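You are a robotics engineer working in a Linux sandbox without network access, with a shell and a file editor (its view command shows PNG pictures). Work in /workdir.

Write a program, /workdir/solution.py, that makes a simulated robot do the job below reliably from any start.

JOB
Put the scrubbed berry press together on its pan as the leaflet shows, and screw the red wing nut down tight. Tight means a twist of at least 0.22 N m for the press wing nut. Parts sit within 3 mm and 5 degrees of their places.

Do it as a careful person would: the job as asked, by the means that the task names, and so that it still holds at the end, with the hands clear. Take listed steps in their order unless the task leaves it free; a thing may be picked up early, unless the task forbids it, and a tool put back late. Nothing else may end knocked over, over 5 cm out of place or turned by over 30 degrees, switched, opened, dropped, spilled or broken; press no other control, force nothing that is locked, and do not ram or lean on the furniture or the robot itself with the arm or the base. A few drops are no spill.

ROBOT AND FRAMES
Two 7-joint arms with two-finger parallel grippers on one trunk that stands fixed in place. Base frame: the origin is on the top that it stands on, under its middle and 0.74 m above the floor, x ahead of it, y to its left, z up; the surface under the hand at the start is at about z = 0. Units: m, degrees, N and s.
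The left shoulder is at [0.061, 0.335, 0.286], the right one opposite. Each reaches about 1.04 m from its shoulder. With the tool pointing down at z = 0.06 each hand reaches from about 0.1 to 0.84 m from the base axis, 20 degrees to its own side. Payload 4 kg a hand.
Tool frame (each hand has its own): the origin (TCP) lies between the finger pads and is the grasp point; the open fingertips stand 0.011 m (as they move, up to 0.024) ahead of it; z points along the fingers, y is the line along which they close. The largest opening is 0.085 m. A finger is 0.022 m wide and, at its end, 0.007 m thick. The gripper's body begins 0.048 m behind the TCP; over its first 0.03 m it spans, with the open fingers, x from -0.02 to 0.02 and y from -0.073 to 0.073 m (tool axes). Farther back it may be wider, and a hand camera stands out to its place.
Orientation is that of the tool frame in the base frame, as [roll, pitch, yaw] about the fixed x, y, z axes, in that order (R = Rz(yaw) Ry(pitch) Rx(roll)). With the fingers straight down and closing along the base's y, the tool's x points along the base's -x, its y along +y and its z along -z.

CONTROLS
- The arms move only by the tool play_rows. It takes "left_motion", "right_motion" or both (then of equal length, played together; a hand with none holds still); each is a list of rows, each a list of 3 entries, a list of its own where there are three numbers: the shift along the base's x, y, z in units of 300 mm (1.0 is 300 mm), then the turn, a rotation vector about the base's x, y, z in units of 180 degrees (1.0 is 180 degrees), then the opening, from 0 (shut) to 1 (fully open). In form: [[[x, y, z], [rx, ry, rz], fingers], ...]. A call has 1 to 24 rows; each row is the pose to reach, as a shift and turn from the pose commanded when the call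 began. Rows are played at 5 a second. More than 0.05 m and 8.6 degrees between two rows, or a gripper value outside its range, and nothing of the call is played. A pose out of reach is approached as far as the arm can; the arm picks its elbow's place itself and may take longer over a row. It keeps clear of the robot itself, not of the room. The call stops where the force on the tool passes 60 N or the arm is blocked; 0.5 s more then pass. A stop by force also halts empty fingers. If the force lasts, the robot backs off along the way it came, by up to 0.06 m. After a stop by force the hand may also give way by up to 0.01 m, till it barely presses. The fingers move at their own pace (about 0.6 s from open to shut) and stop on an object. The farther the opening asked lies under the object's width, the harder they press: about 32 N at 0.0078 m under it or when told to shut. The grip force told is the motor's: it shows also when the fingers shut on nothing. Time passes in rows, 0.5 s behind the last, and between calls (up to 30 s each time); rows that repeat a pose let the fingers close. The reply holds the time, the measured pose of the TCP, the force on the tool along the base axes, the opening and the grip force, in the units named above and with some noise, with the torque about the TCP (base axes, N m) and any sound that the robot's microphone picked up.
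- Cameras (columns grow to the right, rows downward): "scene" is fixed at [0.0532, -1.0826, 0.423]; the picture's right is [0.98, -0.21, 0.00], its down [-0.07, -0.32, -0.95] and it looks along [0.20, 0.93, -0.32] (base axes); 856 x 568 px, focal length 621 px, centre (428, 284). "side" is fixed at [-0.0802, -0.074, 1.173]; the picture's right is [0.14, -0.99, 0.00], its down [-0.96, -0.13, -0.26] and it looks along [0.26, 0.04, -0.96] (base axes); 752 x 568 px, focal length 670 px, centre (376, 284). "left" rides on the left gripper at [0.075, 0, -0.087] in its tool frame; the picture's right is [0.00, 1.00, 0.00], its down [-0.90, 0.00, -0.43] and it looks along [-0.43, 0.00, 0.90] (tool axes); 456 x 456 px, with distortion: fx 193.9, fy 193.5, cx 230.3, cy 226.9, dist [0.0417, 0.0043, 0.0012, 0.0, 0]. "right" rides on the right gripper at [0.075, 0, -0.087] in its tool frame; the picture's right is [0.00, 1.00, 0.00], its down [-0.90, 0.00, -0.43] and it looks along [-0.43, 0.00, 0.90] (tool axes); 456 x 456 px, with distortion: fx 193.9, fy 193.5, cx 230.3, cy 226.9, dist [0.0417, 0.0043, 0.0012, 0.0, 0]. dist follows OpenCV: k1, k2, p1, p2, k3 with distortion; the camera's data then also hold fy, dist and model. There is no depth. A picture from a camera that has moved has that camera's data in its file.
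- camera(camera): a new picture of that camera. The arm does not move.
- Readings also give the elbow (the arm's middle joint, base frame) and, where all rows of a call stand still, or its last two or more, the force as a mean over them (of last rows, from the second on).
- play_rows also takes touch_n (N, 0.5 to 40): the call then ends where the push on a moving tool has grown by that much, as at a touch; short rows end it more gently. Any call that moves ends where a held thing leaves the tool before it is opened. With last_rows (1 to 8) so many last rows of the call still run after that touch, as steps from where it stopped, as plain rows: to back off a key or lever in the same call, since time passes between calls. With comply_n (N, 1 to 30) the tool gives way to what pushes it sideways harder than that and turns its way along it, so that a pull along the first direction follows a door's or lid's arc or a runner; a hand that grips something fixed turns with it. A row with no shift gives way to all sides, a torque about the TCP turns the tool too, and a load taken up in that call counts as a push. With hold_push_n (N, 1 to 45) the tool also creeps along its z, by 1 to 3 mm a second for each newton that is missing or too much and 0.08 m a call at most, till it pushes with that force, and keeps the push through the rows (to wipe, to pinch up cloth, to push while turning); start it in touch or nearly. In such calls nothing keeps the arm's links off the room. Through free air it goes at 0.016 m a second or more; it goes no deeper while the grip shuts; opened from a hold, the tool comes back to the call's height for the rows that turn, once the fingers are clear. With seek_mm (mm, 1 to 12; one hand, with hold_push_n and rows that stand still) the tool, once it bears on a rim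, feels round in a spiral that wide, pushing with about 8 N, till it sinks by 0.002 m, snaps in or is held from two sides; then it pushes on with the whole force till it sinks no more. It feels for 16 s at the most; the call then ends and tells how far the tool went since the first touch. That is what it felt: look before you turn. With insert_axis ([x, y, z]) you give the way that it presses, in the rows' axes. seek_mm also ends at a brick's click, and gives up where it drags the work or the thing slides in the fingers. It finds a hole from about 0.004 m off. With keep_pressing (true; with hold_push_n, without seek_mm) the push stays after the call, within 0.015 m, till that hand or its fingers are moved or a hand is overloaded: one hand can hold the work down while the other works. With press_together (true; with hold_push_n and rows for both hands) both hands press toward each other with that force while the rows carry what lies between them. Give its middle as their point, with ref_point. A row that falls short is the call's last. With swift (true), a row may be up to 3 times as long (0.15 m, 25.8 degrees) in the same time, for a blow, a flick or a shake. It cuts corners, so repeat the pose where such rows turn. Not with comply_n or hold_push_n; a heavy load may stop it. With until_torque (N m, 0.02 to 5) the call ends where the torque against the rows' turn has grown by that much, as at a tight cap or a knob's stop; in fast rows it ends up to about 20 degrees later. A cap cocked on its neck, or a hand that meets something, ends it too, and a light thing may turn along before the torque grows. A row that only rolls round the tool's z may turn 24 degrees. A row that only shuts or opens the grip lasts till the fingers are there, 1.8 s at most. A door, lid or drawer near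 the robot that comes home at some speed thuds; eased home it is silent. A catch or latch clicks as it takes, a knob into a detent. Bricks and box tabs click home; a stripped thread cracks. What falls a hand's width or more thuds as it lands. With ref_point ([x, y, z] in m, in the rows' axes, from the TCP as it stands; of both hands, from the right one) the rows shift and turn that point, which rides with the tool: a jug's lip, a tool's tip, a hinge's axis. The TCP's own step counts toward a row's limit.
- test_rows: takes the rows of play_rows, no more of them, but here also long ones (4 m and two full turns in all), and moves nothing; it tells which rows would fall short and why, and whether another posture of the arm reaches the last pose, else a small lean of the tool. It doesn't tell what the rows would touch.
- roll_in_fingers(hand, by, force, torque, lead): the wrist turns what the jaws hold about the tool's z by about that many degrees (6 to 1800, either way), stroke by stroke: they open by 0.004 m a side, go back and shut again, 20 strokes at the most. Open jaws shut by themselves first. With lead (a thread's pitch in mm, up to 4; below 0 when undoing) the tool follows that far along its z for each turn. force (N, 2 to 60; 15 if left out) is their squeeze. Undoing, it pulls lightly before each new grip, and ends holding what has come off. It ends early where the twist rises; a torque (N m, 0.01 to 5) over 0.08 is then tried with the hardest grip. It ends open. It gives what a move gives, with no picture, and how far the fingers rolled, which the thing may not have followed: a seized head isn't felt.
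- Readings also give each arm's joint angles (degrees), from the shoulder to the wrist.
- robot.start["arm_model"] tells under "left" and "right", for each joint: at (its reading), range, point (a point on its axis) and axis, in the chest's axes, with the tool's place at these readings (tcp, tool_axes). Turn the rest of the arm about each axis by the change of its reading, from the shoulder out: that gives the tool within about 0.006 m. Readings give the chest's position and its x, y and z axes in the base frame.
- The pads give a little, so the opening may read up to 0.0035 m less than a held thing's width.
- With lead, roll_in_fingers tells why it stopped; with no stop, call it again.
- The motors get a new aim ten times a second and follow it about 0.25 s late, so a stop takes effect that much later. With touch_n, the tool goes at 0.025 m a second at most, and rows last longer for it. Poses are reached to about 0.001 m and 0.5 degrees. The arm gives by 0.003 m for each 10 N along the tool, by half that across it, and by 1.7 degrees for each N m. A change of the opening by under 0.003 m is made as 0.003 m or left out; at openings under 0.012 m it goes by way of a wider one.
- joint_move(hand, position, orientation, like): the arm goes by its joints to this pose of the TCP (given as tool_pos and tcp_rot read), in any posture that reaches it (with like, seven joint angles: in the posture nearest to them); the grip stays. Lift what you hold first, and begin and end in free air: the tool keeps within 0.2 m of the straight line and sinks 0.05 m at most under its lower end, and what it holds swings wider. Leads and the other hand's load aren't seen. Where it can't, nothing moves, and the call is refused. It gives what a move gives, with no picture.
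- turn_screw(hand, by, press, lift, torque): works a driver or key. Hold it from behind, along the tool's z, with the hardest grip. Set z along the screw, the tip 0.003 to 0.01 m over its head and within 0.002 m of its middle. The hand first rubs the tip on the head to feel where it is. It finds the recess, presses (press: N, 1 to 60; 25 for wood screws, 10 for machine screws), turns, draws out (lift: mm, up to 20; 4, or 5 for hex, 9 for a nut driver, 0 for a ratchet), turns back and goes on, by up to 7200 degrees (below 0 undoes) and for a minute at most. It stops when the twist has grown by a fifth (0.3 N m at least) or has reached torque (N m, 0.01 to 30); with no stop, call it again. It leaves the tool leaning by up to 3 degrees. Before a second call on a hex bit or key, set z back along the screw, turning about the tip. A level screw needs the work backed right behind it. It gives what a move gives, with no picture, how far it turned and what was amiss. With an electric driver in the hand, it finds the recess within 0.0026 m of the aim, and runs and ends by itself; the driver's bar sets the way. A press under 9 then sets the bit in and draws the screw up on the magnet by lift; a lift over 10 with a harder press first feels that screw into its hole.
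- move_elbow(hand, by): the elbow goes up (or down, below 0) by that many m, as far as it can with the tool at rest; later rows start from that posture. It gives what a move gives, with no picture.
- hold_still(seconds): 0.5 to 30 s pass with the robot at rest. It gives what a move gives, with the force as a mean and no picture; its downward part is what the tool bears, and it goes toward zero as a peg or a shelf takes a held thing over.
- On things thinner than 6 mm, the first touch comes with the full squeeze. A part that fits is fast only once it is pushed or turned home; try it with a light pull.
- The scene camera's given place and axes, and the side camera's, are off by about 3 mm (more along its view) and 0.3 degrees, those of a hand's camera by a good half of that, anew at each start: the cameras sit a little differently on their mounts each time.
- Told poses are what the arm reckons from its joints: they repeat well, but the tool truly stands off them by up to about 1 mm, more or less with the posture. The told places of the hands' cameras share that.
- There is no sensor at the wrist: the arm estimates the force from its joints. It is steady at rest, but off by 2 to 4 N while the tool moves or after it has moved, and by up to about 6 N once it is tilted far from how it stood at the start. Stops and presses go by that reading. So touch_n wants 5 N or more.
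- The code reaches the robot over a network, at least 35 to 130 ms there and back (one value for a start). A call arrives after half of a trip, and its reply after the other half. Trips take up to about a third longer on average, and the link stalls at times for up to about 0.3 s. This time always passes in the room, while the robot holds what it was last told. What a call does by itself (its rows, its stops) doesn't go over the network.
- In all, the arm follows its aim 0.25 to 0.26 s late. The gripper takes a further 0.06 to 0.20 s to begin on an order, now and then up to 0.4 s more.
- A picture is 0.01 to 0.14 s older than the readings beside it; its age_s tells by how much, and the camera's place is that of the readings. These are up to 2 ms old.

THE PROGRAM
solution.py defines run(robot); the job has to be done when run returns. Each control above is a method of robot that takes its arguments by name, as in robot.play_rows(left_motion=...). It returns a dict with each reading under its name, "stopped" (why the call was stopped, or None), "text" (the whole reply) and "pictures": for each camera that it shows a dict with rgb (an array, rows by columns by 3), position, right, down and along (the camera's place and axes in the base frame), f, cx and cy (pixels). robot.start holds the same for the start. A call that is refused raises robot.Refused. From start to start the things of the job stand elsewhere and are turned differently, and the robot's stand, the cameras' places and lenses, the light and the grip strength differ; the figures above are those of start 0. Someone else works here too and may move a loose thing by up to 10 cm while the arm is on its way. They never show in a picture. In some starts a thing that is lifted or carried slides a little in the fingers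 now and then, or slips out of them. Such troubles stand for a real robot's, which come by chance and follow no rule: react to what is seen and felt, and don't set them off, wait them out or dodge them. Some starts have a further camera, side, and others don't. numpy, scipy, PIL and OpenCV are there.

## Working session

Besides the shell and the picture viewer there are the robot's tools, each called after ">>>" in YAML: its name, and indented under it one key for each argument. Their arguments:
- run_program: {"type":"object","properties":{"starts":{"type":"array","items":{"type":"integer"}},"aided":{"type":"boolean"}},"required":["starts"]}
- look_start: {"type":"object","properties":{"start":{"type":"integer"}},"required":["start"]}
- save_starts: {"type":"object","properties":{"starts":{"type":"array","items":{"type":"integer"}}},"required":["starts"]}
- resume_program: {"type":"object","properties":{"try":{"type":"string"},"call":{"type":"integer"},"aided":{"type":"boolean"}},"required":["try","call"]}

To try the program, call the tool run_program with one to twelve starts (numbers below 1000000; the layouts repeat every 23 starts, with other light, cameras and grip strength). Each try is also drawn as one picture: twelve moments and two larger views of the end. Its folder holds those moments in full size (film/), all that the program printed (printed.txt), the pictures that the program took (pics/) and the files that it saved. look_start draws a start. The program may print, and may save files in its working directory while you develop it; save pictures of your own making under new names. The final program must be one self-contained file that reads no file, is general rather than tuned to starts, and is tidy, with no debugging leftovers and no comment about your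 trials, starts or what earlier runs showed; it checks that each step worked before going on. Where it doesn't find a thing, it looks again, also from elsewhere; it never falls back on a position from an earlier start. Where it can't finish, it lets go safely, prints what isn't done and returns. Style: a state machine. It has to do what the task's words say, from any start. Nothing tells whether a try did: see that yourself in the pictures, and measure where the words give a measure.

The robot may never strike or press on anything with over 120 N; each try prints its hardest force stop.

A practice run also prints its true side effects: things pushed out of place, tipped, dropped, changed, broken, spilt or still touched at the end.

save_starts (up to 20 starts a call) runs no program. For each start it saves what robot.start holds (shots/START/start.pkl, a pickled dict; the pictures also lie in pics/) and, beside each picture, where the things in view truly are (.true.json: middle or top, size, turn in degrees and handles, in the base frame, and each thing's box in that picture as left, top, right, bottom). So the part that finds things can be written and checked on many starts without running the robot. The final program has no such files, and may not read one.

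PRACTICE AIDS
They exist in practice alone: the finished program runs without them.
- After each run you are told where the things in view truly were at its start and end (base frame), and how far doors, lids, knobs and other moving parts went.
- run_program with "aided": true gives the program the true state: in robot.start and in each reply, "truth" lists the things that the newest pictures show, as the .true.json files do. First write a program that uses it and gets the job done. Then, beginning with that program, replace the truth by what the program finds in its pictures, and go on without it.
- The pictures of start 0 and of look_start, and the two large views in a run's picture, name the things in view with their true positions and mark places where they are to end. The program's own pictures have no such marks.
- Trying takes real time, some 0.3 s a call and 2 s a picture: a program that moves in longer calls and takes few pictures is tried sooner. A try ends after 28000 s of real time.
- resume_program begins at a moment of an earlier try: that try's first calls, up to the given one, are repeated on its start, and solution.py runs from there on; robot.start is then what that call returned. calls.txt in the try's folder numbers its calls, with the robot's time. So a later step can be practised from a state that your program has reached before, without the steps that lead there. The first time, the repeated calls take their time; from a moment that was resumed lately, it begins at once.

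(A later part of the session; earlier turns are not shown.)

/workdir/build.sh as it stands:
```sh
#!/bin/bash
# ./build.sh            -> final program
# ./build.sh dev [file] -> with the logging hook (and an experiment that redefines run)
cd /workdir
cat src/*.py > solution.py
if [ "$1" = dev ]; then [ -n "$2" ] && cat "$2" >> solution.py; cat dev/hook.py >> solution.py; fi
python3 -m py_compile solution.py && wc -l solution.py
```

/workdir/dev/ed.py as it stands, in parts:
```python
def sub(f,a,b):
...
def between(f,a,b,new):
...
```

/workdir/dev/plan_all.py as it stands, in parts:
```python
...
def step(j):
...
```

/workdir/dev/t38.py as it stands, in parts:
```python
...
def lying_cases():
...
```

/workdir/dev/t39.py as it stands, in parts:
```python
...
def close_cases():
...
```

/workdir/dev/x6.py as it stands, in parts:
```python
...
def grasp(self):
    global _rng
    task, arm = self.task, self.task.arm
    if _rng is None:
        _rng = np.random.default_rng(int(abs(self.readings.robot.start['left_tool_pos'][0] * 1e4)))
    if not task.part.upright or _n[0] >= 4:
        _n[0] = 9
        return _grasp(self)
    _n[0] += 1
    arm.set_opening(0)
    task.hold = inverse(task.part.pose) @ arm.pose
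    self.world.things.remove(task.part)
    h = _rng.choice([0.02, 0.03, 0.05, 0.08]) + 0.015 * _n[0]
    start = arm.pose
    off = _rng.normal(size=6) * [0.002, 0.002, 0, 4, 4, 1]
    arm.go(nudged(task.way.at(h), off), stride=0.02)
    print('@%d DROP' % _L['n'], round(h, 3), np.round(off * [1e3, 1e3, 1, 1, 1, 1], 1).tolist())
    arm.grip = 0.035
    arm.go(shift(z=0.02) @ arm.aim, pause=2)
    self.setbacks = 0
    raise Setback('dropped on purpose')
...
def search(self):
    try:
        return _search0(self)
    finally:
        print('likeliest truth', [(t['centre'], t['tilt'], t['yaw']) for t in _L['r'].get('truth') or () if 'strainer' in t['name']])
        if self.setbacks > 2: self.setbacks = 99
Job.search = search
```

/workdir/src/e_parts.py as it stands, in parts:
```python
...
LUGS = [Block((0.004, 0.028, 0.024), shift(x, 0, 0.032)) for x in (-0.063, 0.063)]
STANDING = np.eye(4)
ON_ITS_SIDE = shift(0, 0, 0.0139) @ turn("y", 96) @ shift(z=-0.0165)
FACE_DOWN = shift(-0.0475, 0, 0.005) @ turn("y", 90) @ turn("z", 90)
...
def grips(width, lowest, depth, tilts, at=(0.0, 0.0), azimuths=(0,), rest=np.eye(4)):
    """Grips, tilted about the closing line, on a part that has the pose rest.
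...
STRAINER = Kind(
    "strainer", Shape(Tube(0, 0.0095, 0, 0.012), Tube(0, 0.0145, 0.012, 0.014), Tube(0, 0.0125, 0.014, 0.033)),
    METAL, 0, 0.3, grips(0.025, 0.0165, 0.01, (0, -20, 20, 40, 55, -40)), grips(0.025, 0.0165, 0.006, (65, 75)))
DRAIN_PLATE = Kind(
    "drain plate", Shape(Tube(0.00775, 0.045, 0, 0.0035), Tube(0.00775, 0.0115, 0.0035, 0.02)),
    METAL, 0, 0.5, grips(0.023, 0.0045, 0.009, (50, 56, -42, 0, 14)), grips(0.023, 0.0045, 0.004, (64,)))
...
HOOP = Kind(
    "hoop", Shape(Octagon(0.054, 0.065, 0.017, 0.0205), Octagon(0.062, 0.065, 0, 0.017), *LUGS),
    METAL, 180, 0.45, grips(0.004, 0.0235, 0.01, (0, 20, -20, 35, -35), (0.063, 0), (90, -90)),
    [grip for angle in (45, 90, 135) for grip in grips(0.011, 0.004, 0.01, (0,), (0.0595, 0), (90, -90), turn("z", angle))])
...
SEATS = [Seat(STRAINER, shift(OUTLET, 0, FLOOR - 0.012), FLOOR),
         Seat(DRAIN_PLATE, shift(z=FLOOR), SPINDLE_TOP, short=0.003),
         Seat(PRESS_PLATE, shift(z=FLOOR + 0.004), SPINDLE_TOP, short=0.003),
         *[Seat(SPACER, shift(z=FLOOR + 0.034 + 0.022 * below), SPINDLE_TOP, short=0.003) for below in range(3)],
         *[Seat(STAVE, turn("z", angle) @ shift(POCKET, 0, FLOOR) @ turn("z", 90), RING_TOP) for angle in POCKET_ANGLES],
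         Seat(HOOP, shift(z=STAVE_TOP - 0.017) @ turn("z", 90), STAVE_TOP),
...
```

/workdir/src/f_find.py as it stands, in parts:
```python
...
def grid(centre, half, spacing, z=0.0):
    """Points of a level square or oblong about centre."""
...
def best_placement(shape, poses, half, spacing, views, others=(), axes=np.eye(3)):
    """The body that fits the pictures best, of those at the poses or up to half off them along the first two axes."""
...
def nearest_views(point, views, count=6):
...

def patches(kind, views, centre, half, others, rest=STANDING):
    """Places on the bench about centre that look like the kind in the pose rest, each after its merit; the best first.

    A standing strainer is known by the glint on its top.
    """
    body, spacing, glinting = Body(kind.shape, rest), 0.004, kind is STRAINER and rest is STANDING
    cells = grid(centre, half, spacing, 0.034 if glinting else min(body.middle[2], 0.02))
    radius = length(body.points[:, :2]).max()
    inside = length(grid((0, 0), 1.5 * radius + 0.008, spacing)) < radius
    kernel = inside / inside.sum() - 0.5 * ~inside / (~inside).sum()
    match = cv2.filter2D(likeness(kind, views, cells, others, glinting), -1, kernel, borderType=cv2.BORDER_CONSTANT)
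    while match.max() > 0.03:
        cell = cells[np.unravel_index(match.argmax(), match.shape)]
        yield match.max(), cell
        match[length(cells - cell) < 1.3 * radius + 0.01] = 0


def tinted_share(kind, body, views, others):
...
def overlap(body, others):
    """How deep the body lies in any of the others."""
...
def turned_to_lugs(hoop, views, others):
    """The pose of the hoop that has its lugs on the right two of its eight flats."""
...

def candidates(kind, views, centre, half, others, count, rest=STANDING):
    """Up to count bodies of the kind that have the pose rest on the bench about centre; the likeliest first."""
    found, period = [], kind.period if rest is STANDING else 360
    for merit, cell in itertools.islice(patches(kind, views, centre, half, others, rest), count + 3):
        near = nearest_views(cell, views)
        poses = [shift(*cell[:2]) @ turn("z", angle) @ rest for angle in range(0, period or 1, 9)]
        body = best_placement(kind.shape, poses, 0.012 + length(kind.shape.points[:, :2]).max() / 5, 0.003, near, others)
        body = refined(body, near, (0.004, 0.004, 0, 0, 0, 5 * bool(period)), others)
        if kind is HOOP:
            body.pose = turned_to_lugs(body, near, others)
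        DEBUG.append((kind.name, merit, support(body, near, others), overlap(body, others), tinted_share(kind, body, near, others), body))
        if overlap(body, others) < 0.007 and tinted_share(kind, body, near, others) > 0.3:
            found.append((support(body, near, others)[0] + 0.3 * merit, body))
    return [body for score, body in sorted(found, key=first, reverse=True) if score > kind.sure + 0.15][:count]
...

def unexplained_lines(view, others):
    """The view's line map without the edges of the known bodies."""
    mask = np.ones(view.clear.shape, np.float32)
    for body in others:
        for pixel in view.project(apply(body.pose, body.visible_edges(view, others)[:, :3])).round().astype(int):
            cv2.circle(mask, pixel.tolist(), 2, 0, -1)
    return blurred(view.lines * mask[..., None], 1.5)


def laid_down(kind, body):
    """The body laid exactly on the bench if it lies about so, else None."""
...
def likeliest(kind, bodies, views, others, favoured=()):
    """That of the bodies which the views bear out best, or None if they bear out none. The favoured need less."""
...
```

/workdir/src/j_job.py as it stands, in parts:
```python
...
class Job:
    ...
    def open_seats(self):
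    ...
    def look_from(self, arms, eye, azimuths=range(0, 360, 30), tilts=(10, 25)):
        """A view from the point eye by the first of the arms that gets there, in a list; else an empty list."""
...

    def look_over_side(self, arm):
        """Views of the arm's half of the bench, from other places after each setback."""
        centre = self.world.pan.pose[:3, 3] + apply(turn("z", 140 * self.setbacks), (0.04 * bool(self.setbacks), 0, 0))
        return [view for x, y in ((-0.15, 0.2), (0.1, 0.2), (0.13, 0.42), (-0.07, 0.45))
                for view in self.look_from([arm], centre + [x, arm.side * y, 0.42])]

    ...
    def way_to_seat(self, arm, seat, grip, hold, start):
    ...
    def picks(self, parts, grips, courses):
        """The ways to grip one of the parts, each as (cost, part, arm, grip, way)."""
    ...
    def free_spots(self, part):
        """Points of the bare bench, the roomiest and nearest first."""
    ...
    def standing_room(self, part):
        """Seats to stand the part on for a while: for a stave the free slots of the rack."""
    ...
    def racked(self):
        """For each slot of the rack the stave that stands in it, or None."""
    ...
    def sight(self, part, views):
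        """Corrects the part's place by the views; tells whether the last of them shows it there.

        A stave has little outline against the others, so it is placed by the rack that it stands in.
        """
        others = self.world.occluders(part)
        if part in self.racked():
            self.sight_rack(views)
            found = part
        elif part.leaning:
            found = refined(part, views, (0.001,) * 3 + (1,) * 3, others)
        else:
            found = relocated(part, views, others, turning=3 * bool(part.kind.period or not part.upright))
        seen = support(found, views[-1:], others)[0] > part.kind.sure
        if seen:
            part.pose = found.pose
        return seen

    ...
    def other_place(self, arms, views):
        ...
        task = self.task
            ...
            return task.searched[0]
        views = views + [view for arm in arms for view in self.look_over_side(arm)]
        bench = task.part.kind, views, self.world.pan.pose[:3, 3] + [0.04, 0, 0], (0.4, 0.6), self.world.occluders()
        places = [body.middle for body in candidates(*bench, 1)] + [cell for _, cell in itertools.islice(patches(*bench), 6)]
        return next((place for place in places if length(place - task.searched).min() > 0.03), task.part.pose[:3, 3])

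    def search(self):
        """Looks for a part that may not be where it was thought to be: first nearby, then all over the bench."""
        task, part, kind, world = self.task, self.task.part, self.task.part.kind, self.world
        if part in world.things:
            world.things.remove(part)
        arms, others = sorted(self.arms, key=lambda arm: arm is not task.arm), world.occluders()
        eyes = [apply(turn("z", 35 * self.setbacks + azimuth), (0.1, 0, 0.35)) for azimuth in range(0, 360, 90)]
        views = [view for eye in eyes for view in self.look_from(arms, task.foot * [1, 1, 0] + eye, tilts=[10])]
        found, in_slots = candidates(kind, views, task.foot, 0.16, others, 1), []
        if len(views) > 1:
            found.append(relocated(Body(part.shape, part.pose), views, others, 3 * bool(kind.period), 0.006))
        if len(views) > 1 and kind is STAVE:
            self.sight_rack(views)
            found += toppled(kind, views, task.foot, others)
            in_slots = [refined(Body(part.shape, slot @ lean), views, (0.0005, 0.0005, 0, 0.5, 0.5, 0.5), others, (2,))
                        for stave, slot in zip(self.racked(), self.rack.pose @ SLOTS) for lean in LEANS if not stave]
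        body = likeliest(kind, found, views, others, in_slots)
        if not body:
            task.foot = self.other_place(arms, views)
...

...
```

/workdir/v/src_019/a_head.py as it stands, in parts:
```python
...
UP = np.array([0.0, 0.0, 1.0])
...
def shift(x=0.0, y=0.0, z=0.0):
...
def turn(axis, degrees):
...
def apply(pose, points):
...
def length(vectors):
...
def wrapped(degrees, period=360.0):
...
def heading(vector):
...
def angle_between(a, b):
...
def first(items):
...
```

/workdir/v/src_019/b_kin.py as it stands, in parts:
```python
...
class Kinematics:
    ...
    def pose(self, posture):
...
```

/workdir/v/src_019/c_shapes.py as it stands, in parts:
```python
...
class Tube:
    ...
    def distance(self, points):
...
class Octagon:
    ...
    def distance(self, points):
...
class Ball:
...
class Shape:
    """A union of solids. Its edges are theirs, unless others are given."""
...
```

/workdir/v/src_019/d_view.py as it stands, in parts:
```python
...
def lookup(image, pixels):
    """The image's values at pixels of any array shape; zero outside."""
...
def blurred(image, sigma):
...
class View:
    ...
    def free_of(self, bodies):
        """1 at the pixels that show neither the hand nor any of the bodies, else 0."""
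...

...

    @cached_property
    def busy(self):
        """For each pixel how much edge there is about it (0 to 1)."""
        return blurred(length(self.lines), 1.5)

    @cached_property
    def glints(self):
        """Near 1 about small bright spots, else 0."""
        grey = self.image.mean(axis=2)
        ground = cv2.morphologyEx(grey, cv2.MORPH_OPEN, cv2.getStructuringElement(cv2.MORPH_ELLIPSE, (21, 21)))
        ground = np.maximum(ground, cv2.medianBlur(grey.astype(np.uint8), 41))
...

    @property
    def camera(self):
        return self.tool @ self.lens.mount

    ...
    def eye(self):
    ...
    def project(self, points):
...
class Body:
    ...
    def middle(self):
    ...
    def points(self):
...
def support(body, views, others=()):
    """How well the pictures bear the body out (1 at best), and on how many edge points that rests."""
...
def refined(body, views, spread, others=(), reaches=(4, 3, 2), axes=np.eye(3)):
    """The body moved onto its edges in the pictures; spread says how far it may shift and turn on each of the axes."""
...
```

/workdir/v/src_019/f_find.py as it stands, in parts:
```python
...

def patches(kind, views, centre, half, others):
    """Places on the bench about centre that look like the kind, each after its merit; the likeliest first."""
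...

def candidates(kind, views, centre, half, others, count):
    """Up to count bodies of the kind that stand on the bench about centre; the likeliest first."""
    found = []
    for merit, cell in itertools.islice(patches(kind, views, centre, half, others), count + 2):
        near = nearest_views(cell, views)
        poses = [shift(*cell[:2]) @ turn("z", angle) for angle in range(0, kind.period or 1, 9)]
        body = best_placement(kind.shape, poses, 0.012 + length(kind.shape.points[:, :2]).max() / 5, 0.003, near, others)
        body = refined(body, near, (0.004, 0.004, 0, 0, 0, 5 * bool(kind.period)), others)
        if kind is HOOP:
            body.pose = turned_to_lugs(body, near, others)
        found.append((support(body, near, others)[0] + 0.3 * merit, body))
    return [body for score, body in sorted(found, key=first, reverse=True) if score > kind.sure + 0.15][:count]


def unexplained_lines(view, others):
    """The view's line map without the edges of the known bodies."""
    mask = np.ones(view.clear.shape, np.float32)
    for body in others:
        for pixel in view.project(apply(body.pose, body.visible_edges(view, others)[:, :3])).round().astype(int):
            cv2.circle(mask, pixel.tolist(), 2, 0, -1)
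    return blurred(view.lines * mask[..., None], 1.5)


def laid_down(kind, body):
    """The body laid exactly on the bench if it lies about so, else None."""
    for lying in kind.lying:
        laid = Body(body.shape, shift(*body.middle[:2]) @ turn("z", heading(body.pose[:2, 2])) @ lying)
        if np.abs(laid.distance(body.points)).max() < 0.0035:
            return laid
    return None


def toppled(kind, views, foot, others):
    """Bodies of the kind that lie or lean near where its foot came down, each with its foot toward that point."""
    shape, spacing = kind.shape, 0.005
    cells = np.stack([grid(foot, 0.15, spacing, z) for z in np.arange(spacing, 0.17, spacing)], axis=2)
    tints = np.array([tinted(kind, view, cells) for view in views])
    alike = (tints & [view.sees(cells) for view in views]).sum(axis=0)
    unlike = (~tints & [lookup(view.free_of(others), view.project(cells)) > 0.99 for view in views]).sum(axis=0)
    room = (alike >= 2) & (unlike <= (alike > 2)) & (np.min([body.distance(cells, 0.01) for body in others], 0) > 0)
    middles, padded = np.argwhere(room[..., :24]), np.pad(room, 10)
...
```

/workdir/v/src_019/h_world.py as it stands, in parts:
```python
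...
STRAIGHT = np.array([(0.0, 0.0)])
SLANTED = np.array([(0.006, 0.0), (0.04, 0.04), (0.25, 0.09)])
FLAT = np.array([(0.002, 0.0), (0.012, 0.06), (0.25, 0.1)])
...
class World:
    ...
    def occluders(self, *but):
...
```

View /workdir/v/o.png

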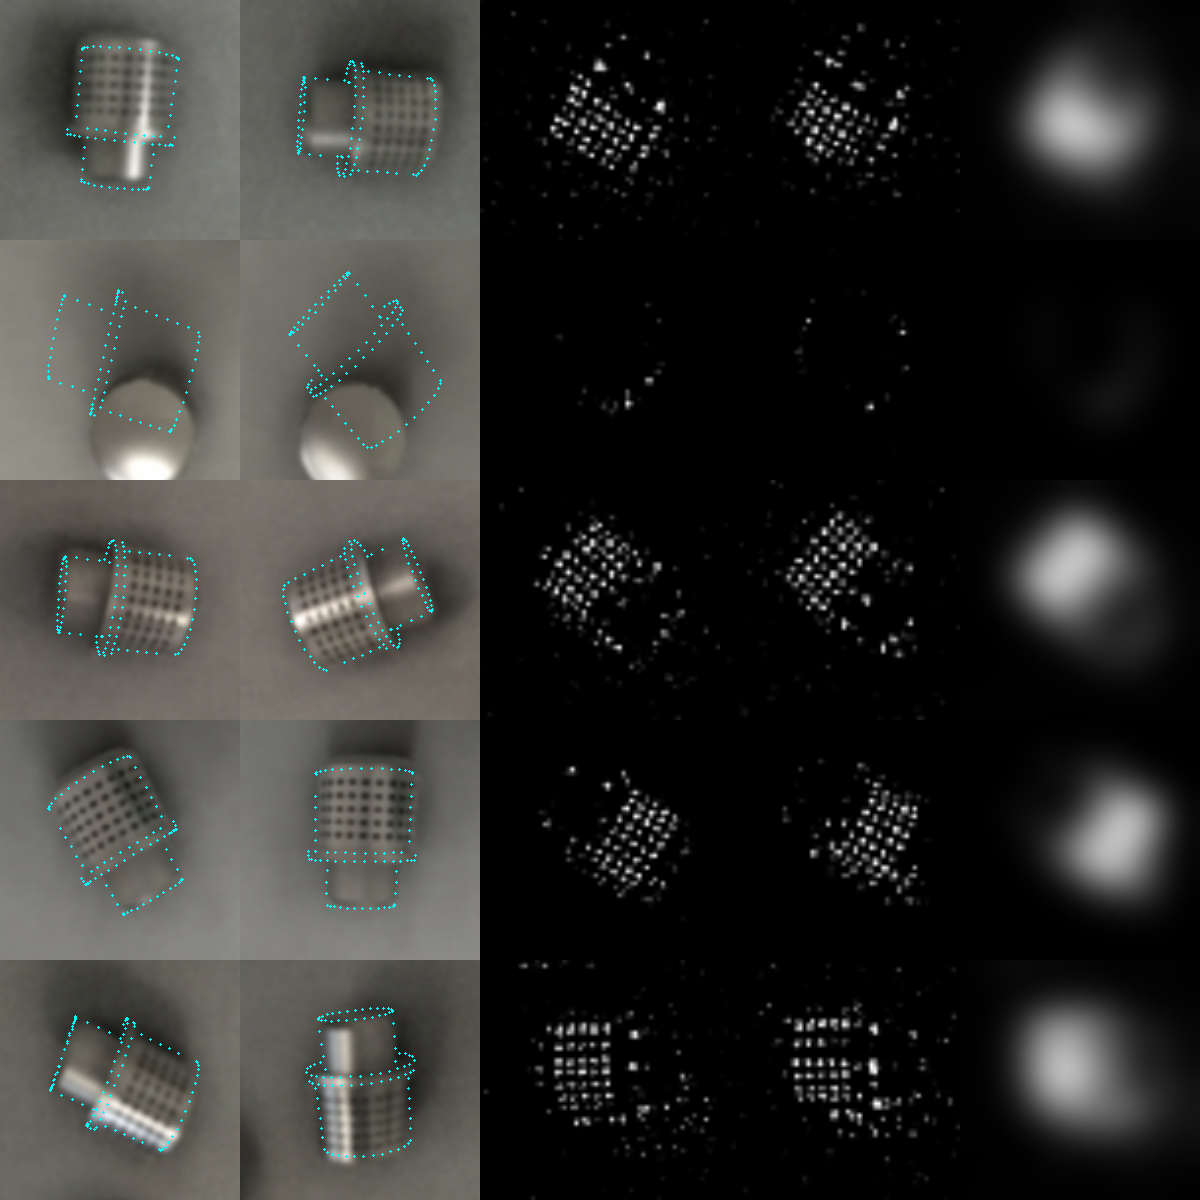

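```bash
cd /workdir/dev && cat ed.py && python3 - <<'EOF'
from ed import *
sub('d_view.py','''    @property
    def camera(self):''','''    @cached_property
    def holes(self):
        """Near 1 on small dark dots, else 0."""
        grey = np.log(self.image.mean(axis=2) + 8)
        xx, yy, xy = (cv2.Sobel(grey, cv2.CV_32F, *order) / 4 for order in ((2, 0), (0, 2), (1, 1)))
        least_curvature = (xx + yy) / 2 - np.hypot((xx - yy) / 2, xy)
        return np.clip((least_curvature - 0.012) / 0.02, 0, 1)

    @property
    def camera(self):''')
between('f_find.py','def patches(','    inside = length(','''def patches(kind, views, centre, half, others, glinting=False):
    """Places on the bench about centre that look like the kind, each after its merit; the best first.

    A standing strainer is best known by the glint on its top.
    """
    spacing, radius = 0.004, length(kind.shape.points[:, :2]).max()
    cells = grid(centre, half, spacing, 0.034 if glinting else min(kind.shape.middle[2], 0.02))
''')
EOF
grep -n "def patches" -A 16 ../src/f_find.py
```

```text
def sub(f,a,b):
    f='/workdir/src/'+f; s=open(f).read(); assert s.count(a)==1,(f,a,s.count(a)); open(f,'w').write(s.replace(a,b))
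def between(f,a,b,new):
    f='/workdir/src/'+f; s=open(f).read(); i=s.index(a); j=s.index(b,i) if b else len(s); open(f,'w').write(s[:i]+new+s[j:])
138:def patches(kind, views, centre, half, others, glinting=False):
139-    """Places on the bench about centre that look like the kind, each after its merit; the best first.
140-
141-    A standing strainer is best known by the glint on its top.
142-    """
143-    spacing, radius = 0.004, length(kind.shape.points[:, :2]).max()
144-    cells = grid(centre, half, spacing, 0.034 if glinting else min(kind.shape.middle[2], 0.02))
145-    inside = length(grid((0, 0), 1.5 * radius + 0.008, spacing)) < radius
146-    kernel = inside / inside.sum() - 0.5 * ~inside / (~inside).sum()
147-    match = cv2.filter2D(likeness(kind, views, cells, others, glinting), -1, kernel, borderType=cv2.BORDER_CONSTANT)
148-    while match.max() > 0.03:
149-        cell = cells[np.unravel_index(match.argmax(), match.shape)]
150-        yield match.max(), cell
151-        match[length(cells - cell) < 1.3 * radius + 0.01] = 0
152-
153-
154-def tinted_share(kind, body, views, others):
```

```bash
cd /workdir/dev && python3 - <<'EOF'
from ed import *
between('f_find.py','def candidates(','def unexplained_lines','''def candidates(kind, views, centre, half, others, count):
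    """Up to count bodies of the kind that stand on the bench about centre; the likeliest first."""
    found = []
    for merit, cell in itertools.islice(patches(kind, views, centre, half, others, kind is STRAINER), count + 3):
        near = nearest_views(cell, views)
        poses = [shift(*cell[:2]) @ turn("z", angle) for angle in range(0, kind.period or 1, 9)]
        body = best_placement(kind.shape, poses, 0.012 + length(kind.shape.points[:, :2]).max() / 5, 0.003, near, others)
        body = refined(body, near, (0.004, 0.004, 0, 0, 0, 5 * bool(kind.period)), others)
        if kind is HOOP:
            body.pose = turned_to_lugs(body, near, others)
        if overlap(body, others) < 0.007 and tinted_share(kind, body, near, others) > 0.3:
            score, points = support(body, near, others)
            found.append((score * points / (points + 60) + 0.6 * merit, body))
    return [body for score, body in sorted(found, key=first, reverse=True) if score > kind.sure + 0.15][:count]


def sieve_wall(views, centre, others):
    """The middle of the holed wall that a lying strainer near centre turns upward, and the heading of its axis.

    The holes fill a band that is longer about the axis than along it. Without enough holes, both are None.
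    """
    cells = grid(centre, 0.04, 0.001, 0.024)
    holes = np.mean([lookup(view.holes * view.free_of(others), view.project(cells)) for view in views], axis=0)
    density = blurred(holes, 5)
    if density.max() < 0.06:
        return None, None
    middle = cells[np.unravel_index(density.argmax(), density.shape)]
    band = length(cells - middle) < 0.015
    return middle, heading(np.linalg.eigh(np.cov(cells[band][:, :2].T, aweights=holes[band]))[1][:, 0])


def lying_strainer(views, centre, others):
    """The strainer if near views show it on its side about centre, else None. Its edges alone would mislead."""
    middle, axis = sieve_wall(views, centre, others)
    if middle is None:
        return None
    poses = [shift(*middle[:2]) @ turn("z", axis + flip + angle) @ shift(-0.0075) @ ON_ITS_SIDE
             for flip in (0, 180) for angle in range(-21, 22, 3)]
    return best_placement(STRAINER.shape, poses, 0.001, 0.001, views, others)


''')
sub('e_parts.py','STANDING = np.eye(4)\n','')
sub('e_parts.py','''grips(0.025, 0.0165, 0.006, (65, 75)))''','''grips(0.025, 0.0165, 0.006, (65, 75)),
    (ON_ITS_SIDE,))''')
EOF
grep -n "STANDING\|DEBUG" ../src/*.py
cat > t42.py <<'EOF'
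from t39 import *
from t38 import lying_cases
for d in close_cases():
    c=np.array(d['true']['centre']); O=d['others']
    P=list(itertools.islice(patches(STRAINER,d['far'],d['foot'],0.16,O),3))
    print(d['run'],[(round(float(m),2),round(1e3*length((p-c)[:2]))) for m,p in P])
    for V in (d['near'],d['near'][:2],d['near'][2:3],d['far']):
        b=lying_strainer(V,c+[0.004,-0.003,0],O); m,ax=sieve_wall(V,c,O)
        print('    ',len(V),b and (((b.middle-c)*1e3).round(1),round(heading(b.pose[:2,2])),'axis err',round(wrapped(ax-d['true']['yaw']-90,180)),'err',round(wrapped(heading(b.pose[:2,2])-d['true']['yaw']-90,180)),laid_down(STRAINER,b) is not None))
for d in lying_cases():
    if not d['true']: continue
    c=np.array(d['true']['centre'])
    if length((c-d['foot'])[:2])>0.16: continue
    P=list(itertools.islice(patches(STRAINER,d['views'][:4],d['foot'],0.16,d['others']),3))
    print(d['run'],d['n'],[(round(float(m),2),round(1e3*length((p-c)[:2]))) for m,p in P])
EOF
python3 t42.py
```

```text
021_start3 [(0.55, 21), (0.52, 11), (0.5, 142)]
     4 (array([-2.1,  0.4, -0.1]), -36, 'axis err', -7, 'err', -4, True)
     2 (array([ 1.7,  3. , -0.1]), -32, 'axis err', 6, 'err', 0, True)
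     1 (array([-2.4, -1.1, -0.1]), -32, 'axis err', 0, 'err', 0, True)
     4 (array([10.1,  2.6, -0.1]), 58, 'axis err', 75, 'err', -90, True)
021_start8 [(0.56, 272), (0.46, 281), (0.45, 313)]
     3 None
     2 None
     1 None
     4 None
021_start9 [(0.53, 5), (0.51, 260), (0.48, 57)]
     4 None
     2 None
     1 None
     4 None
021_start13 [(0.55, 14), (0.48, 107), (0.47, 130)]
     4 (array([-0.5,  0. , -0.1]), -126, 'axis err', -11, 'err', -1, True)
     2 (array([-0.4,  0.9, -0.1]), -128, 'axis err', -18, 'err', -3, True)
     1 (array([-2.2,  1.8, -0.1]), -130, 'axis err', -2, 'err', -5, True)
     4 (array([-1.8, -5.3, -0.1]), 145, 'axis err', -75, 'err', -90, True)
021_start17 [(0.54, 24), (0.53, 11), (0.5, 162)]
     4 (array([-1.8, -0.5, -0.1]), 60, 'axis err', 7, 'err', 2, True)
     2 (array([-1.4,  0.3, -0.1]), 63, 'axis err', 13, 'err', 5, True)
     1 (array([ 7.2, 11.2, -0.1]), -124, 'axis err', 13, 'err', -2, True)
     4 (array([-2.5, -1.8, -0.1]), 6, 'axis err', -46, 'err', -52, True)
021_start22 [(0.58, 13), (0.48, 82), (0.46, 41)]
     4 (array([ 1.4,  1.5, -0.1]), -85, 'axis err', 10, 'err', 4, True)
     2 (array([ 0.6,  1.5, -0.1]), -87, 'axis err', -7, 'err', 2, True)
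     1 (array([ 2.9,  1.4, -0.1]), -81, 'axis err', 29, 'err', 8, True)
     4 (array([ 6.5,  4.3, -0.1]), 30, 'axis err', -40, 'err', -61, True)
020_start0 51 [(0.58, 25), (0.51, 207), (0.46, 13)]
020_start3 50 [(0.54, 21), (0.52, 11), (0.48, 136)]
020_start5 51 [(0.52, 11), (0.49, 21), (0.41, 129)]
020_start5 80 [(0.51, 15), (0.46, 16), (0.39, 131)]
020_start11 56 [(0.57, 19), (0.51, 50), (0.5, 13)]
020_start14 49 [(0.58, 5), (0.53, 26), (0.53, 207)]
020_start14 71 [(0.56, 6), (0.48, 26), (0.47, 104)]
020_start17 51 [(0.53, 23), (0.52, 10), (0.5, 173)]
020_start17 79 [(0.53, 11), (0.5, 267), (0.5, 23)]
020_start17 109 [(0.53, 24), (0.53, 12), (0.47, 163)]
020_start20 49 [(0.54, 11), (0.48, 281), (0.47, 21)]
020_start20 111 [(0.52, 25), (0.5, 11), (0.45, 153)]
```

```bash
cd /workdir/dev && cat > t43.py <<'EOF'
from t39 import *
from t38 import lying_cases
def dens(V,c,half,O,true):
    cells=grid(c,half,0.001,0.024)
    H=np.array([lookup(v.holes*v.free_of(O),v.project(cells)) for v in V]); W=np.array([lookup(v.free_of(O),v.project(cells)) for v in V])
    D=blurred((H.sum(0)/(W.sum(0)+0.5)).astype(np.float32),5); near=length((cells-true)[...,:2])<0.02; far=length((cells-true)[...,:2])>0.035
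    return 'true %.3f false %.3f'%(D[near].max(initial=0),D[far].max()), cells[far][D[far].argmax()][:2].round(2)
def pm(V,c,half,O,true):
    K=replace(STRAINER,shape=Shape(Ball((0,0,0.014),0.021)))
    return [(round(float(m),2),round(1e3*length((p-true)[:2]))) for m,p in itertools.islice(patches(K,V,c,half,O),2)]
for d in close_cases():
    c=np.array(d['true']['centre']); print(d['run'],*dens(d['far'],d['foot'],0.16,d['others'],c),pm(d['far'],d['foot'],0.16,d['others'],c))
for d in lying_cases():
    if not d['true']: continue
    c=np.array(d['true']['centre'])
    if length((c-d['foot'])[:2])<0.16: print(d['run'],d['n'],*dens(d['views'][:4],d['foot'],0.16,d['others'],c),pm(d['views'][:4],d['foot'],0.16,d['others'],c))
    if len(d['views'])>8:
        ce=d['others'][0].pose[:3,3]+[0.04,0,0]
        print('     bench',len(d['views']),*dens(d['views'][4:],ce,(0.4,0.6),d['others'],c),pm(d['views'][4:],ce,(0.4,0.6),d['others'],c))
EOF
python3 t43.py
```

```text
021_start3 true 0.096 false 0.041 [ 0.33 -0.27] [(0.63, 9), (0.42, 140)]
021_start8 true 0.000 false 0.021 [ 0.11 -0.3 ] [(0.41, 275), (0.39, 270)]
021_start9 true 0.044 false 0.011 [ 0.4 -0.3] [(0.61, 10), (0.39, 264)]
021_start13 true 0.122 false 0.050 [ 0.39 -0.23] [(0.62, 4), (0.37, 136)]
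021_start17 true 0.105 false 0.026 [0.29 0.03] [(0.58, 4), (0.42, 138)]
021_start22 true 0.116 false 0.039 [ 0.42 -0.21] [(0.59, 15), (0.41, 34)]
020_start0 51 true 0.090 false 0.044 [ 0.13 -0.18] [(0.53, 14), (0.43, 215)]
     bench 12 true 0.115 false 0.138 [0.75 0.06] [(0.5, 1), (0.47, 417)]
     bench 13 true 0.115 false 0.083 [ 0.74 -0.64] [(0.49, 5), (0.44, 416)]
020_start3 50 true 0.088 false 0.031 [ 0.32 -0.25] [(0.63, 9), (0.43, 135)]
     bench 12 true 0.111 false 0.158 [0.75 0.11] [(0.56, 5), (0.47, 395)]
020_start5 51 true 0.118 false 0.045 [0.5  0.22] [(0.58, 6), (0.31, 32)]
     bench 12 true 0.167 false 0.166 [ 0.75 -0.43] [(0.57, 4), (0.52, 244)]
020_start5 80 true 0.109 false 0.041 [ 0.44 -0.1 ] [(0.59, 4), (0.29, 131)]
     bench 13 true 0.107 false 0.127 [0.75 0.32] [(0.57, 4), (0.47, 241)]
020_start11 56 true 0.128 false 0.043 [ 0.35 -0.23] [(0.65, 11), (0.39, 52)]
     bench 12 true 0.120 false 0.132 [0.34 0.47] [(0.57, 5), (0.42, 462)]
     bench 12 true 0.109 false 0.110 [0.7  0.25] [(0.58, 5), (0.43, 523)]
020_start14 49 true 0.133 false 0.027 [ 0.36 -0.28] [(0.66, 5), (0.44, 112)]
020_start14 71 true 0.142 false 0.056 [ 0.32 -0.45] [(0.64, 6), (0.37, 112)]
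     bench 12 true 0.123 false 0.117 [0.7 0.3] [(0.6, 2), (0.47, 422)]
     bench 13 true 0.154 false 0.213 [0.7  0.24] [(0.62, 2), (0.46, 415)]
020_start17 51 true 0.103 false 0.055 [0.3  0.02] [(0.59, 2), (0.42, 136)]
     bench 12 true 0.139 false 0.162 [ 0.75 -0.33] [(0.58, 5), (0.46, 448)]
020_start17 79 true 0.135 false 0.052 [0.16 0.18] [(0.59, 8), (0.39, 272)]
     bench 13 true 0.115 false 0.156 [0.75 0.59] [(0.58, 5), (0.45, 468)]
020_start17 109 true 0.115 false 0.050 [0.29 0.03] [(0.57, 1), (0.38, 137)]
020_start20 49 true 0.071 false 0.016 [ 0.21 -0.17] [(0.57, 4), (0.42, 246)]
     bench 12 true 0.105 false 0.159 [0.75 0.49] [(0.54, 5), (0.46, 559)]
     bench 12 true 0.096 false 0.158 [0.75 0.52] [(0.57, 7), (0.45, 269)]
020_start20 111 true 0.071 false 0.017 [ 0.21 -0.17] [(0.53, 2), (0.37, 153)]
```

```bash
cd /workdir/dev && python3 - <<'EOF'
from ed import *
between('f_find.py','def patches(','    inside = length(','''def patches(kind, views, centre, half, others, lying=False):
    """Places on the bench about centre that look like the kind, each after its merit; the best first.

    A standing strainer is best known by the glint on its top.
    """
    spacing, glinting = 0.004, kind is STRAINER and not lying
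    cells = grid(centre, half, spacing, 0.034 if glinting else min(kind.shape.middle[2], 0.02))
    radius = kind.shape.radius if lying else length(kind.shape.points[:, :2]).max()
''')
sub('f_find.py','patches(kind, views, centre, half, others, kind is STRAINER)','patches(kind, views, centre, half, others)')
sub('j_job.py','''    def look_over_side(self, arm):''','''    def look_about(self, arms, point, radius, height):
        """Views from up to four sides of the point, from other ones after each setback."""
        eyes = [apply(turn("z", 35 * self.setbacks + azimuth), (radius, 0, height)) for azimuth in range(0, 360, 90)]
        return [view for eye in eyes for view in self.look_from(arms, point * [1, 1, 0] + eye, tilts=[10])]

    def look_over_side(self, arm):''')
sub('j_job.py','''        others = self.world.occluders(part)
        if part in self.racked():''','''        others = self.world.occluders(part)
        if part.kind is STRAINER and not part.upright:
            wall, _ = sieve_wall(views[:1], part.middle, others)
            return wall is not None and length(wall - apply(part.pose, SIEVE_MIDDLE)) < 0.015
        if part in self.racked():''')
between('j_job.py','        bench = task.part.kind','        if len(views) > 1:\n','''        bench = task.part.kind, views, self.world.pan.pose[:3, 3] + [0.04, 0, 0], (0.4, 0.6), self.world.occluders()
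        places = [body.middle for body in candidates(*bench, 1)]
        places += [cell for _, cell in itertools.islice(patches(*bench, lying=task.part.kind is STRAINER), 6)]
        return next((place for place in places if length(place - task.searched).min() > 0.03), task.part.pose[:3, 3])

    def fallen_strainer(self, arms, views):
        """The strainer if a near look shows it on its side where the views have something like it, else None."""
        others = self.world.occluders()
        _, spot = next(patches(STRAINER, views, self.task.foot, 0.16, others, lying=True), (0, self.task.foot))
        near = self.look_about(arms, spot, 0.03, 0.18)
        return lying_strainer(near, spot, others) if near else None

    def search(self):
        """Looks for a part that may not be where it was thought to be: first nearby, then all over the bench."""
        task, part, kind, world = self.task, self.task.part, self.task.part.kind, self.world
        if part in world.things:
            world.things.remove(part)
        arms, others = sorted(self.arms, key=lambda arm: arm is not task.arm), world.occluders()
        views = self.look_about(arms, task.foot, 0.1, 0.35)
        found, in_slots = candidates(kind, views, task.foot, 0.16, others, 1), []
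''')
sub('j_job.py','''        body = likeliest(kind, found, views, others, in_slots)
''','''        body = (kind is STRAINER and self.fallen_strainer(arms, views)) or likeliest(kind, found, views, others, in_slots)
''')
sub('e_parts.py','''ON_ITS_SIDE = ''','''SIEVE_MIDDLE = np.array([0, 0, 0.024])
ON_ITS_SIDE = ''')
sub('f_find.py','''    poses = [shift(*middle[:2]) @ turn("z", axis + flip + angle) @ shift(-0.0075) @ ON_ITS_SIDE
             for flip in (0, 180) for angle in range(-21, 22, 3)]''','''    rest = shift(*-apply(ON_ITS_SIDE, SIEVE_MIDDLE)[:2]) @ ON_ITS_SIDE
    poses = [shift(*middle[:2]) @ turn("z", axis + flip + angle) @ rest for flip in (0, 180) for angle in range(-21, 22, 3)]''')
sub('j_job.py','''length(wall - apply(part.pose, SIEVE_MIDDLE)) < 0.015''','''length((wall - apply(part.pose, SIEVE_MIDDLE))[:2]) < 0.008''')
EOF
cat t23.py; cat plan_all.py; cat ev.sh
```

```text
"""replay recorded searches with the present code: RUN[:n,n]"""
from fake import *
import builtins
staves_only()
import common; _l=likeliest
def likeliest(kind,bodies,views,others,fav=()):
    bodies=list(bodies); T=[t for v in views for t in v.truth if t['name'] in KIND and KIND[t['name']] is kind]
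    rows=sorted({(round(float(s),2),n,round(angle_between(b.pose[:3,2],UP)),'T' if T and min(length(b.middle-t['centre']) for t in T)<0.004 else '-') for b in bodies+list(fav) for s,n in [support(b,views,others)]})[::-1]
    print('   ',rows[:6]); return _l(kind,bodies,views,others,fav)
common.likeliest=likeliest
for a in sys.argv[1:]:
    run,*ns=a.split(':'); R=recs(run)
    for s in snaps(run):
        if s['what']!='search' or (ns and str(s['n']) not in ns[0].split(',')): continue
        j=restore(run,s['n'],'search'); V=views_of(j,s['n']+1,s['n']+22)[:4]; it=iter(V)
        j.look_from=lambda *a,**k:[next(it)]; j.other_place=lambda *a:j.task.foot; t0=time.time(); print(run,s['n'])
        try: j.search()
        except Setback as e: print('    ',e); continue
        print('    ->',np.round(j.task.part.middle,3),'racked',[s and round(angle_between(s.pose[:3,2],UP)) for s in j.racked()],sorted({(tuple(np.round(t['centre'][:2],2).tolist()),t['tilt']) for t in V[-1].truth if t['name']=='oak stave' and 0<t['tilt']<12}),round(time.time()-t0),flush=True)
        try:
            j.choose(); t=j.task; print('    ',t.arm.hand,(STAVE.grips+STAVE.spare_grips).index(t.grip),round(t.way.cost,2),'tilt',round(angle_between(t.part.pose[:3,2],UP)),'aside' if t.seat not in SEATS else '',round(time.time()-t0))
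        except Setback as e: print('    ',e)
"""dry planning over the layouts"""
from fake import *
import io,contextlib
def setup(s):
    st=pickle.load(open(f'/workdir/shots/{s}/start.pkl','rb')); f=Fake(st)
    j=Job(f); views=[a.first_view for a in j.arms]
    for v in views: learn_cast(v)
    j.world=w=World(j.arms,find_pan(views)); lf=find_leaflet(views,w.pan)
    w.furniture[-1:]=[lf] if lf else []
    tr=json.load(open(f'/workdir/shots/{s}/pics/000_left.true.json'))['things']
    j.parts=[Part(KIND[t['name']].shape,true_body(t).pose,KIND[t['name']]) for t in tr]
    S=[p for p in j.parts if p.kind is STAVE]; p=S[0].pose.copy(); p[:3,3]=np.mean([b.pose[:3,3] for b in S],0)*[1,1,0]; j.rack=Body(RACK,p)
    w.things+=j.parts+[j.rack]
    with contextlib.redirect_stdout(io.StringIO()): j.park(j.arms[1]); j.park(j.arms[0])
    return j
def step(j):
    w=j.world; seat=j.open_seats[0]; t0=time.time()
    with contextlib.redirect_stdout(io.StringIO()):
        try:
            j.choose(); t=j.task; part,arm=t.part,t.arm; j.travel(arm,t.way.top); hold=inverse(part.pose)@t.way.end
            w.things.remove(part); back=j.way_to_seat(arm,t.seat,t.grip,hold,arm.posture); j.travel(arm,back.top,np.vstack([hand_spheres(t.grip.width),part.spheres(hold)])); w.things.append(part)
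            k=part.kind; tilt=round(angle_between(part.pose[:3,2],UP))
            part.pose=back.end@inverse(hold)
            if t.seat is seat: part.seat=seat
            return f'{k.name[:3]}{"/%d"%tilt if tilt else ""}:{t.way.cost:.1f}{arm.hand[0]}{(k.grips+k.spare_grips).index(t.grip)}{"" if not t.way.course.any() else "f" if t.way.course is FLAT else "s"}{"" if t.seat is seat else "[ASIDE]" if part.upright else "[LAY]"}{"(%ds)"%(time.time()-t0) if time.time()-t0>8 else ""} '
        except Setback as e:
            part=next(p for p in j.parts if p.kind is seat.kind and not p.seat); part.seat=seat; part.pose=w.pan.pose@seat.pose
            return f'[{e}] '
def fill(j,n):
    for seat in SEATS[:n]:
        p=next((p for p in j.parts if p.kind is seat.kind and not p.seat),None) or Part(seat.kind.shape,None,seat.kind)
        if p not in j.parts: j.parts.append(p); j.world.things.append(p)
        p.seat=seat; p.pose=j.world.pan.pose@seat.pose
if __name__=='__main__':
  for s in map(int,sys.argv[1:]):
    j=setup(s); line=f'{s} '; t0=time.time()
    for n in range(24):
        if j.open_seats[0].kind is NUT: break
        line+=step(j)
    print(line,round(time.time()-t0),flush=True)
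#!/bin/bash
# ev.sh RUN [N] -> events of a run
grep -E 'DROP|CHOOSE|Setback|search|likeliest|swung|PROBE|False|done|together|Error|File| nut ' runs/$1/printed.txt | grep -v '^   #' | grep -v 'dropped on purpose' | sed -e 's/stopped in row . (.* hand): //' -e 's/; the commanded.*//' -e 's/ cpu.*//' | cut -c1-150 | uniq -c | sed 's/^ *1 //' | head -${2:-70}
```

```bash
cd /workdir && sed -i 's/if self.setbacks > 2: self.setbacks = 99/if self.setbacks > 7: self.setbacks = 99/' dev/x6.py && sed -i 's/h = _rng.choice(\[0.02, 0.03, 0.05, 0.08\]) + 0.015 \* _n\[0\]/h = _rng.choice([0.01, 0.02, 0.03]) + 0.01 * _n[0]/' dev/x6.py && ./build.sh dev dev/x6.py && cd dev && cat > t44.py <<'EOF'
"""dry planning for the lying strainer"""
from plan_all import *
from t39 import close_cases
for d in close_cases():
    j=d['j']; c=np.array(d['true']['centre']); b=lying_strainer(d['near'],c,d['others'])
    if not b: continue
    j.task.part.pose=b.pose; j.world.things.append(j.task.part)
    line=d['run']+' '
    for k in range(4):
        if j.open_seats[0].kind is not STRAINER: break
        line+=step(j)
    print(line,flush=True)
EOF
python3 t44.py
```

```text
2139 solution.py
021_start3 str/96:1.0r6[ASIDE] str:0.6r0 
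021_start13 [no grip on the strainer] 
021_start17 [no grip on the strainer] 
021_start22 str/96:1.4r5 
```

```bash
cd /workdir/dev && python3 - <<'EOF'
from ed import *
sub('e_parts.py','''(0, -20, 20, 40, 55, -40)), grips(0.025, 0.0165, 0.006, (65, 75)),
''','''(0, -20, 20, 40, 55, -40)),
    grips(0.025, 0.0165, 0.006, (65, 75)) + grips(0.025, 0.003, 0.008, (0, 30, 50), (0.008, 0), (0, 180), ON_ITS_SIDE),
''')
EOF
cat >> t44.py <<'EOF'
    print('   pan',j.world.pan.pose[:2,3].round(3),'strainer',c.round(3),round(heading(b.pose[:2,2])),'room',[(getattr(o,'kind',None) and o.kind.name,round(float(o.distance(apply(b.pose,STRAINER.shape.points)).min()),3)) for o in d['others'] if o.distance(apply(b.pose,STRAINER.shape.points)).min()<0.06])
EOF
python3 t44.py
```

```text
021_start3 str/96:1.0r6[ASIDE] str:0.6r0 
   pan [ 0.315 -0.075] strainer [ 0.449 -0.312  0.014] -36 room []
021_start13 str/96:0.9r10[LAY] str/96:0.7r10[LAY] str/96:0.7r10[LAY] str/96:1.1r12[LAY] 
   pan [0.315 0.075] strainer [ 0.291 -0.198  0.014] -127 room [('spacer', 0.05)]
021_start17 str/96:1.2r10[LAY] str/96:1.0r5 
   pan [0.315 0.175] strainer [0.159 0.143 0.014] 59 room [(None, 0.037)]
021_start22 str/96:1.4r5 
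   pan [ 0.315 -0.075] strainer [ 0.457 -0.184  0.014] -85 room [(None, 0.054), (None, 0.053), ('spacer', 0.037)]
```

```bash
cd /workdir/dev && cat > t45.py <<'EOF'
from plan_all import *
from t39 import close_cases
for d in close_cases():
    if not d['run'].endswith('13'): continue
    j=d['j']; c=np.array(d['true']['centre']); b=lying_strainer(d['near'],c,d['others'])
    p=j.task.part; p.pose=b.pose; j.world.things.append(p); G=STRAINER.grips+STRAINER.spare_grips
    for k in range(2):
        print('at',p.middle.round(3),round(heading(p.pose[:2,2])),'spots',np.round(j.free_spots(p),2).tolist())
        for cost,part,arm,grip,way in j.picks([p],G,(STRAIGHT,SLANTED,FLAT)):
            print('  ',arm.hand,G.index(grip),round(cost,2),round(angle_between(way.end[:3,2],-UP)),[bool(j.way_to_seat(arm,s,grip,grip.pose,way.top)) for s in j.standing_room(p)+SEATS[:1]])
        print(step(j))
EOF
python3 t45.py
```

```text
at [ 0.29  -0.197  0.014] -127 spots [[0.22, -0.21, 0.0], [0.26, -0.37, 0.0], [0.46, 0.47, 0.0], [0.58, 0.47, 0.0]]
   right 8 3.09 0 [False, False, False, False, False]
   right 9 2.79 0 [False, False, False, False, False]
   right 10 2.1 30 [False, False, False, False, False]
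   right 12 2.6 51 [False, False, False, False, False]
str/96:0.9r10[LAY] 
at [ 0.26  -0.365  0.014] 180 spots [[0.26, -0.37, 0.0], [0.22, -0.21, 0.0], [0.46, 0.47, 0.0], [0.58, -0.33, 0.0]]
   right 10 2.28 30 [False, False, False, False, False]
   right 12 2.35 51 [False, False, False, False, False]
str/96:0.7r10[LAY] 
```

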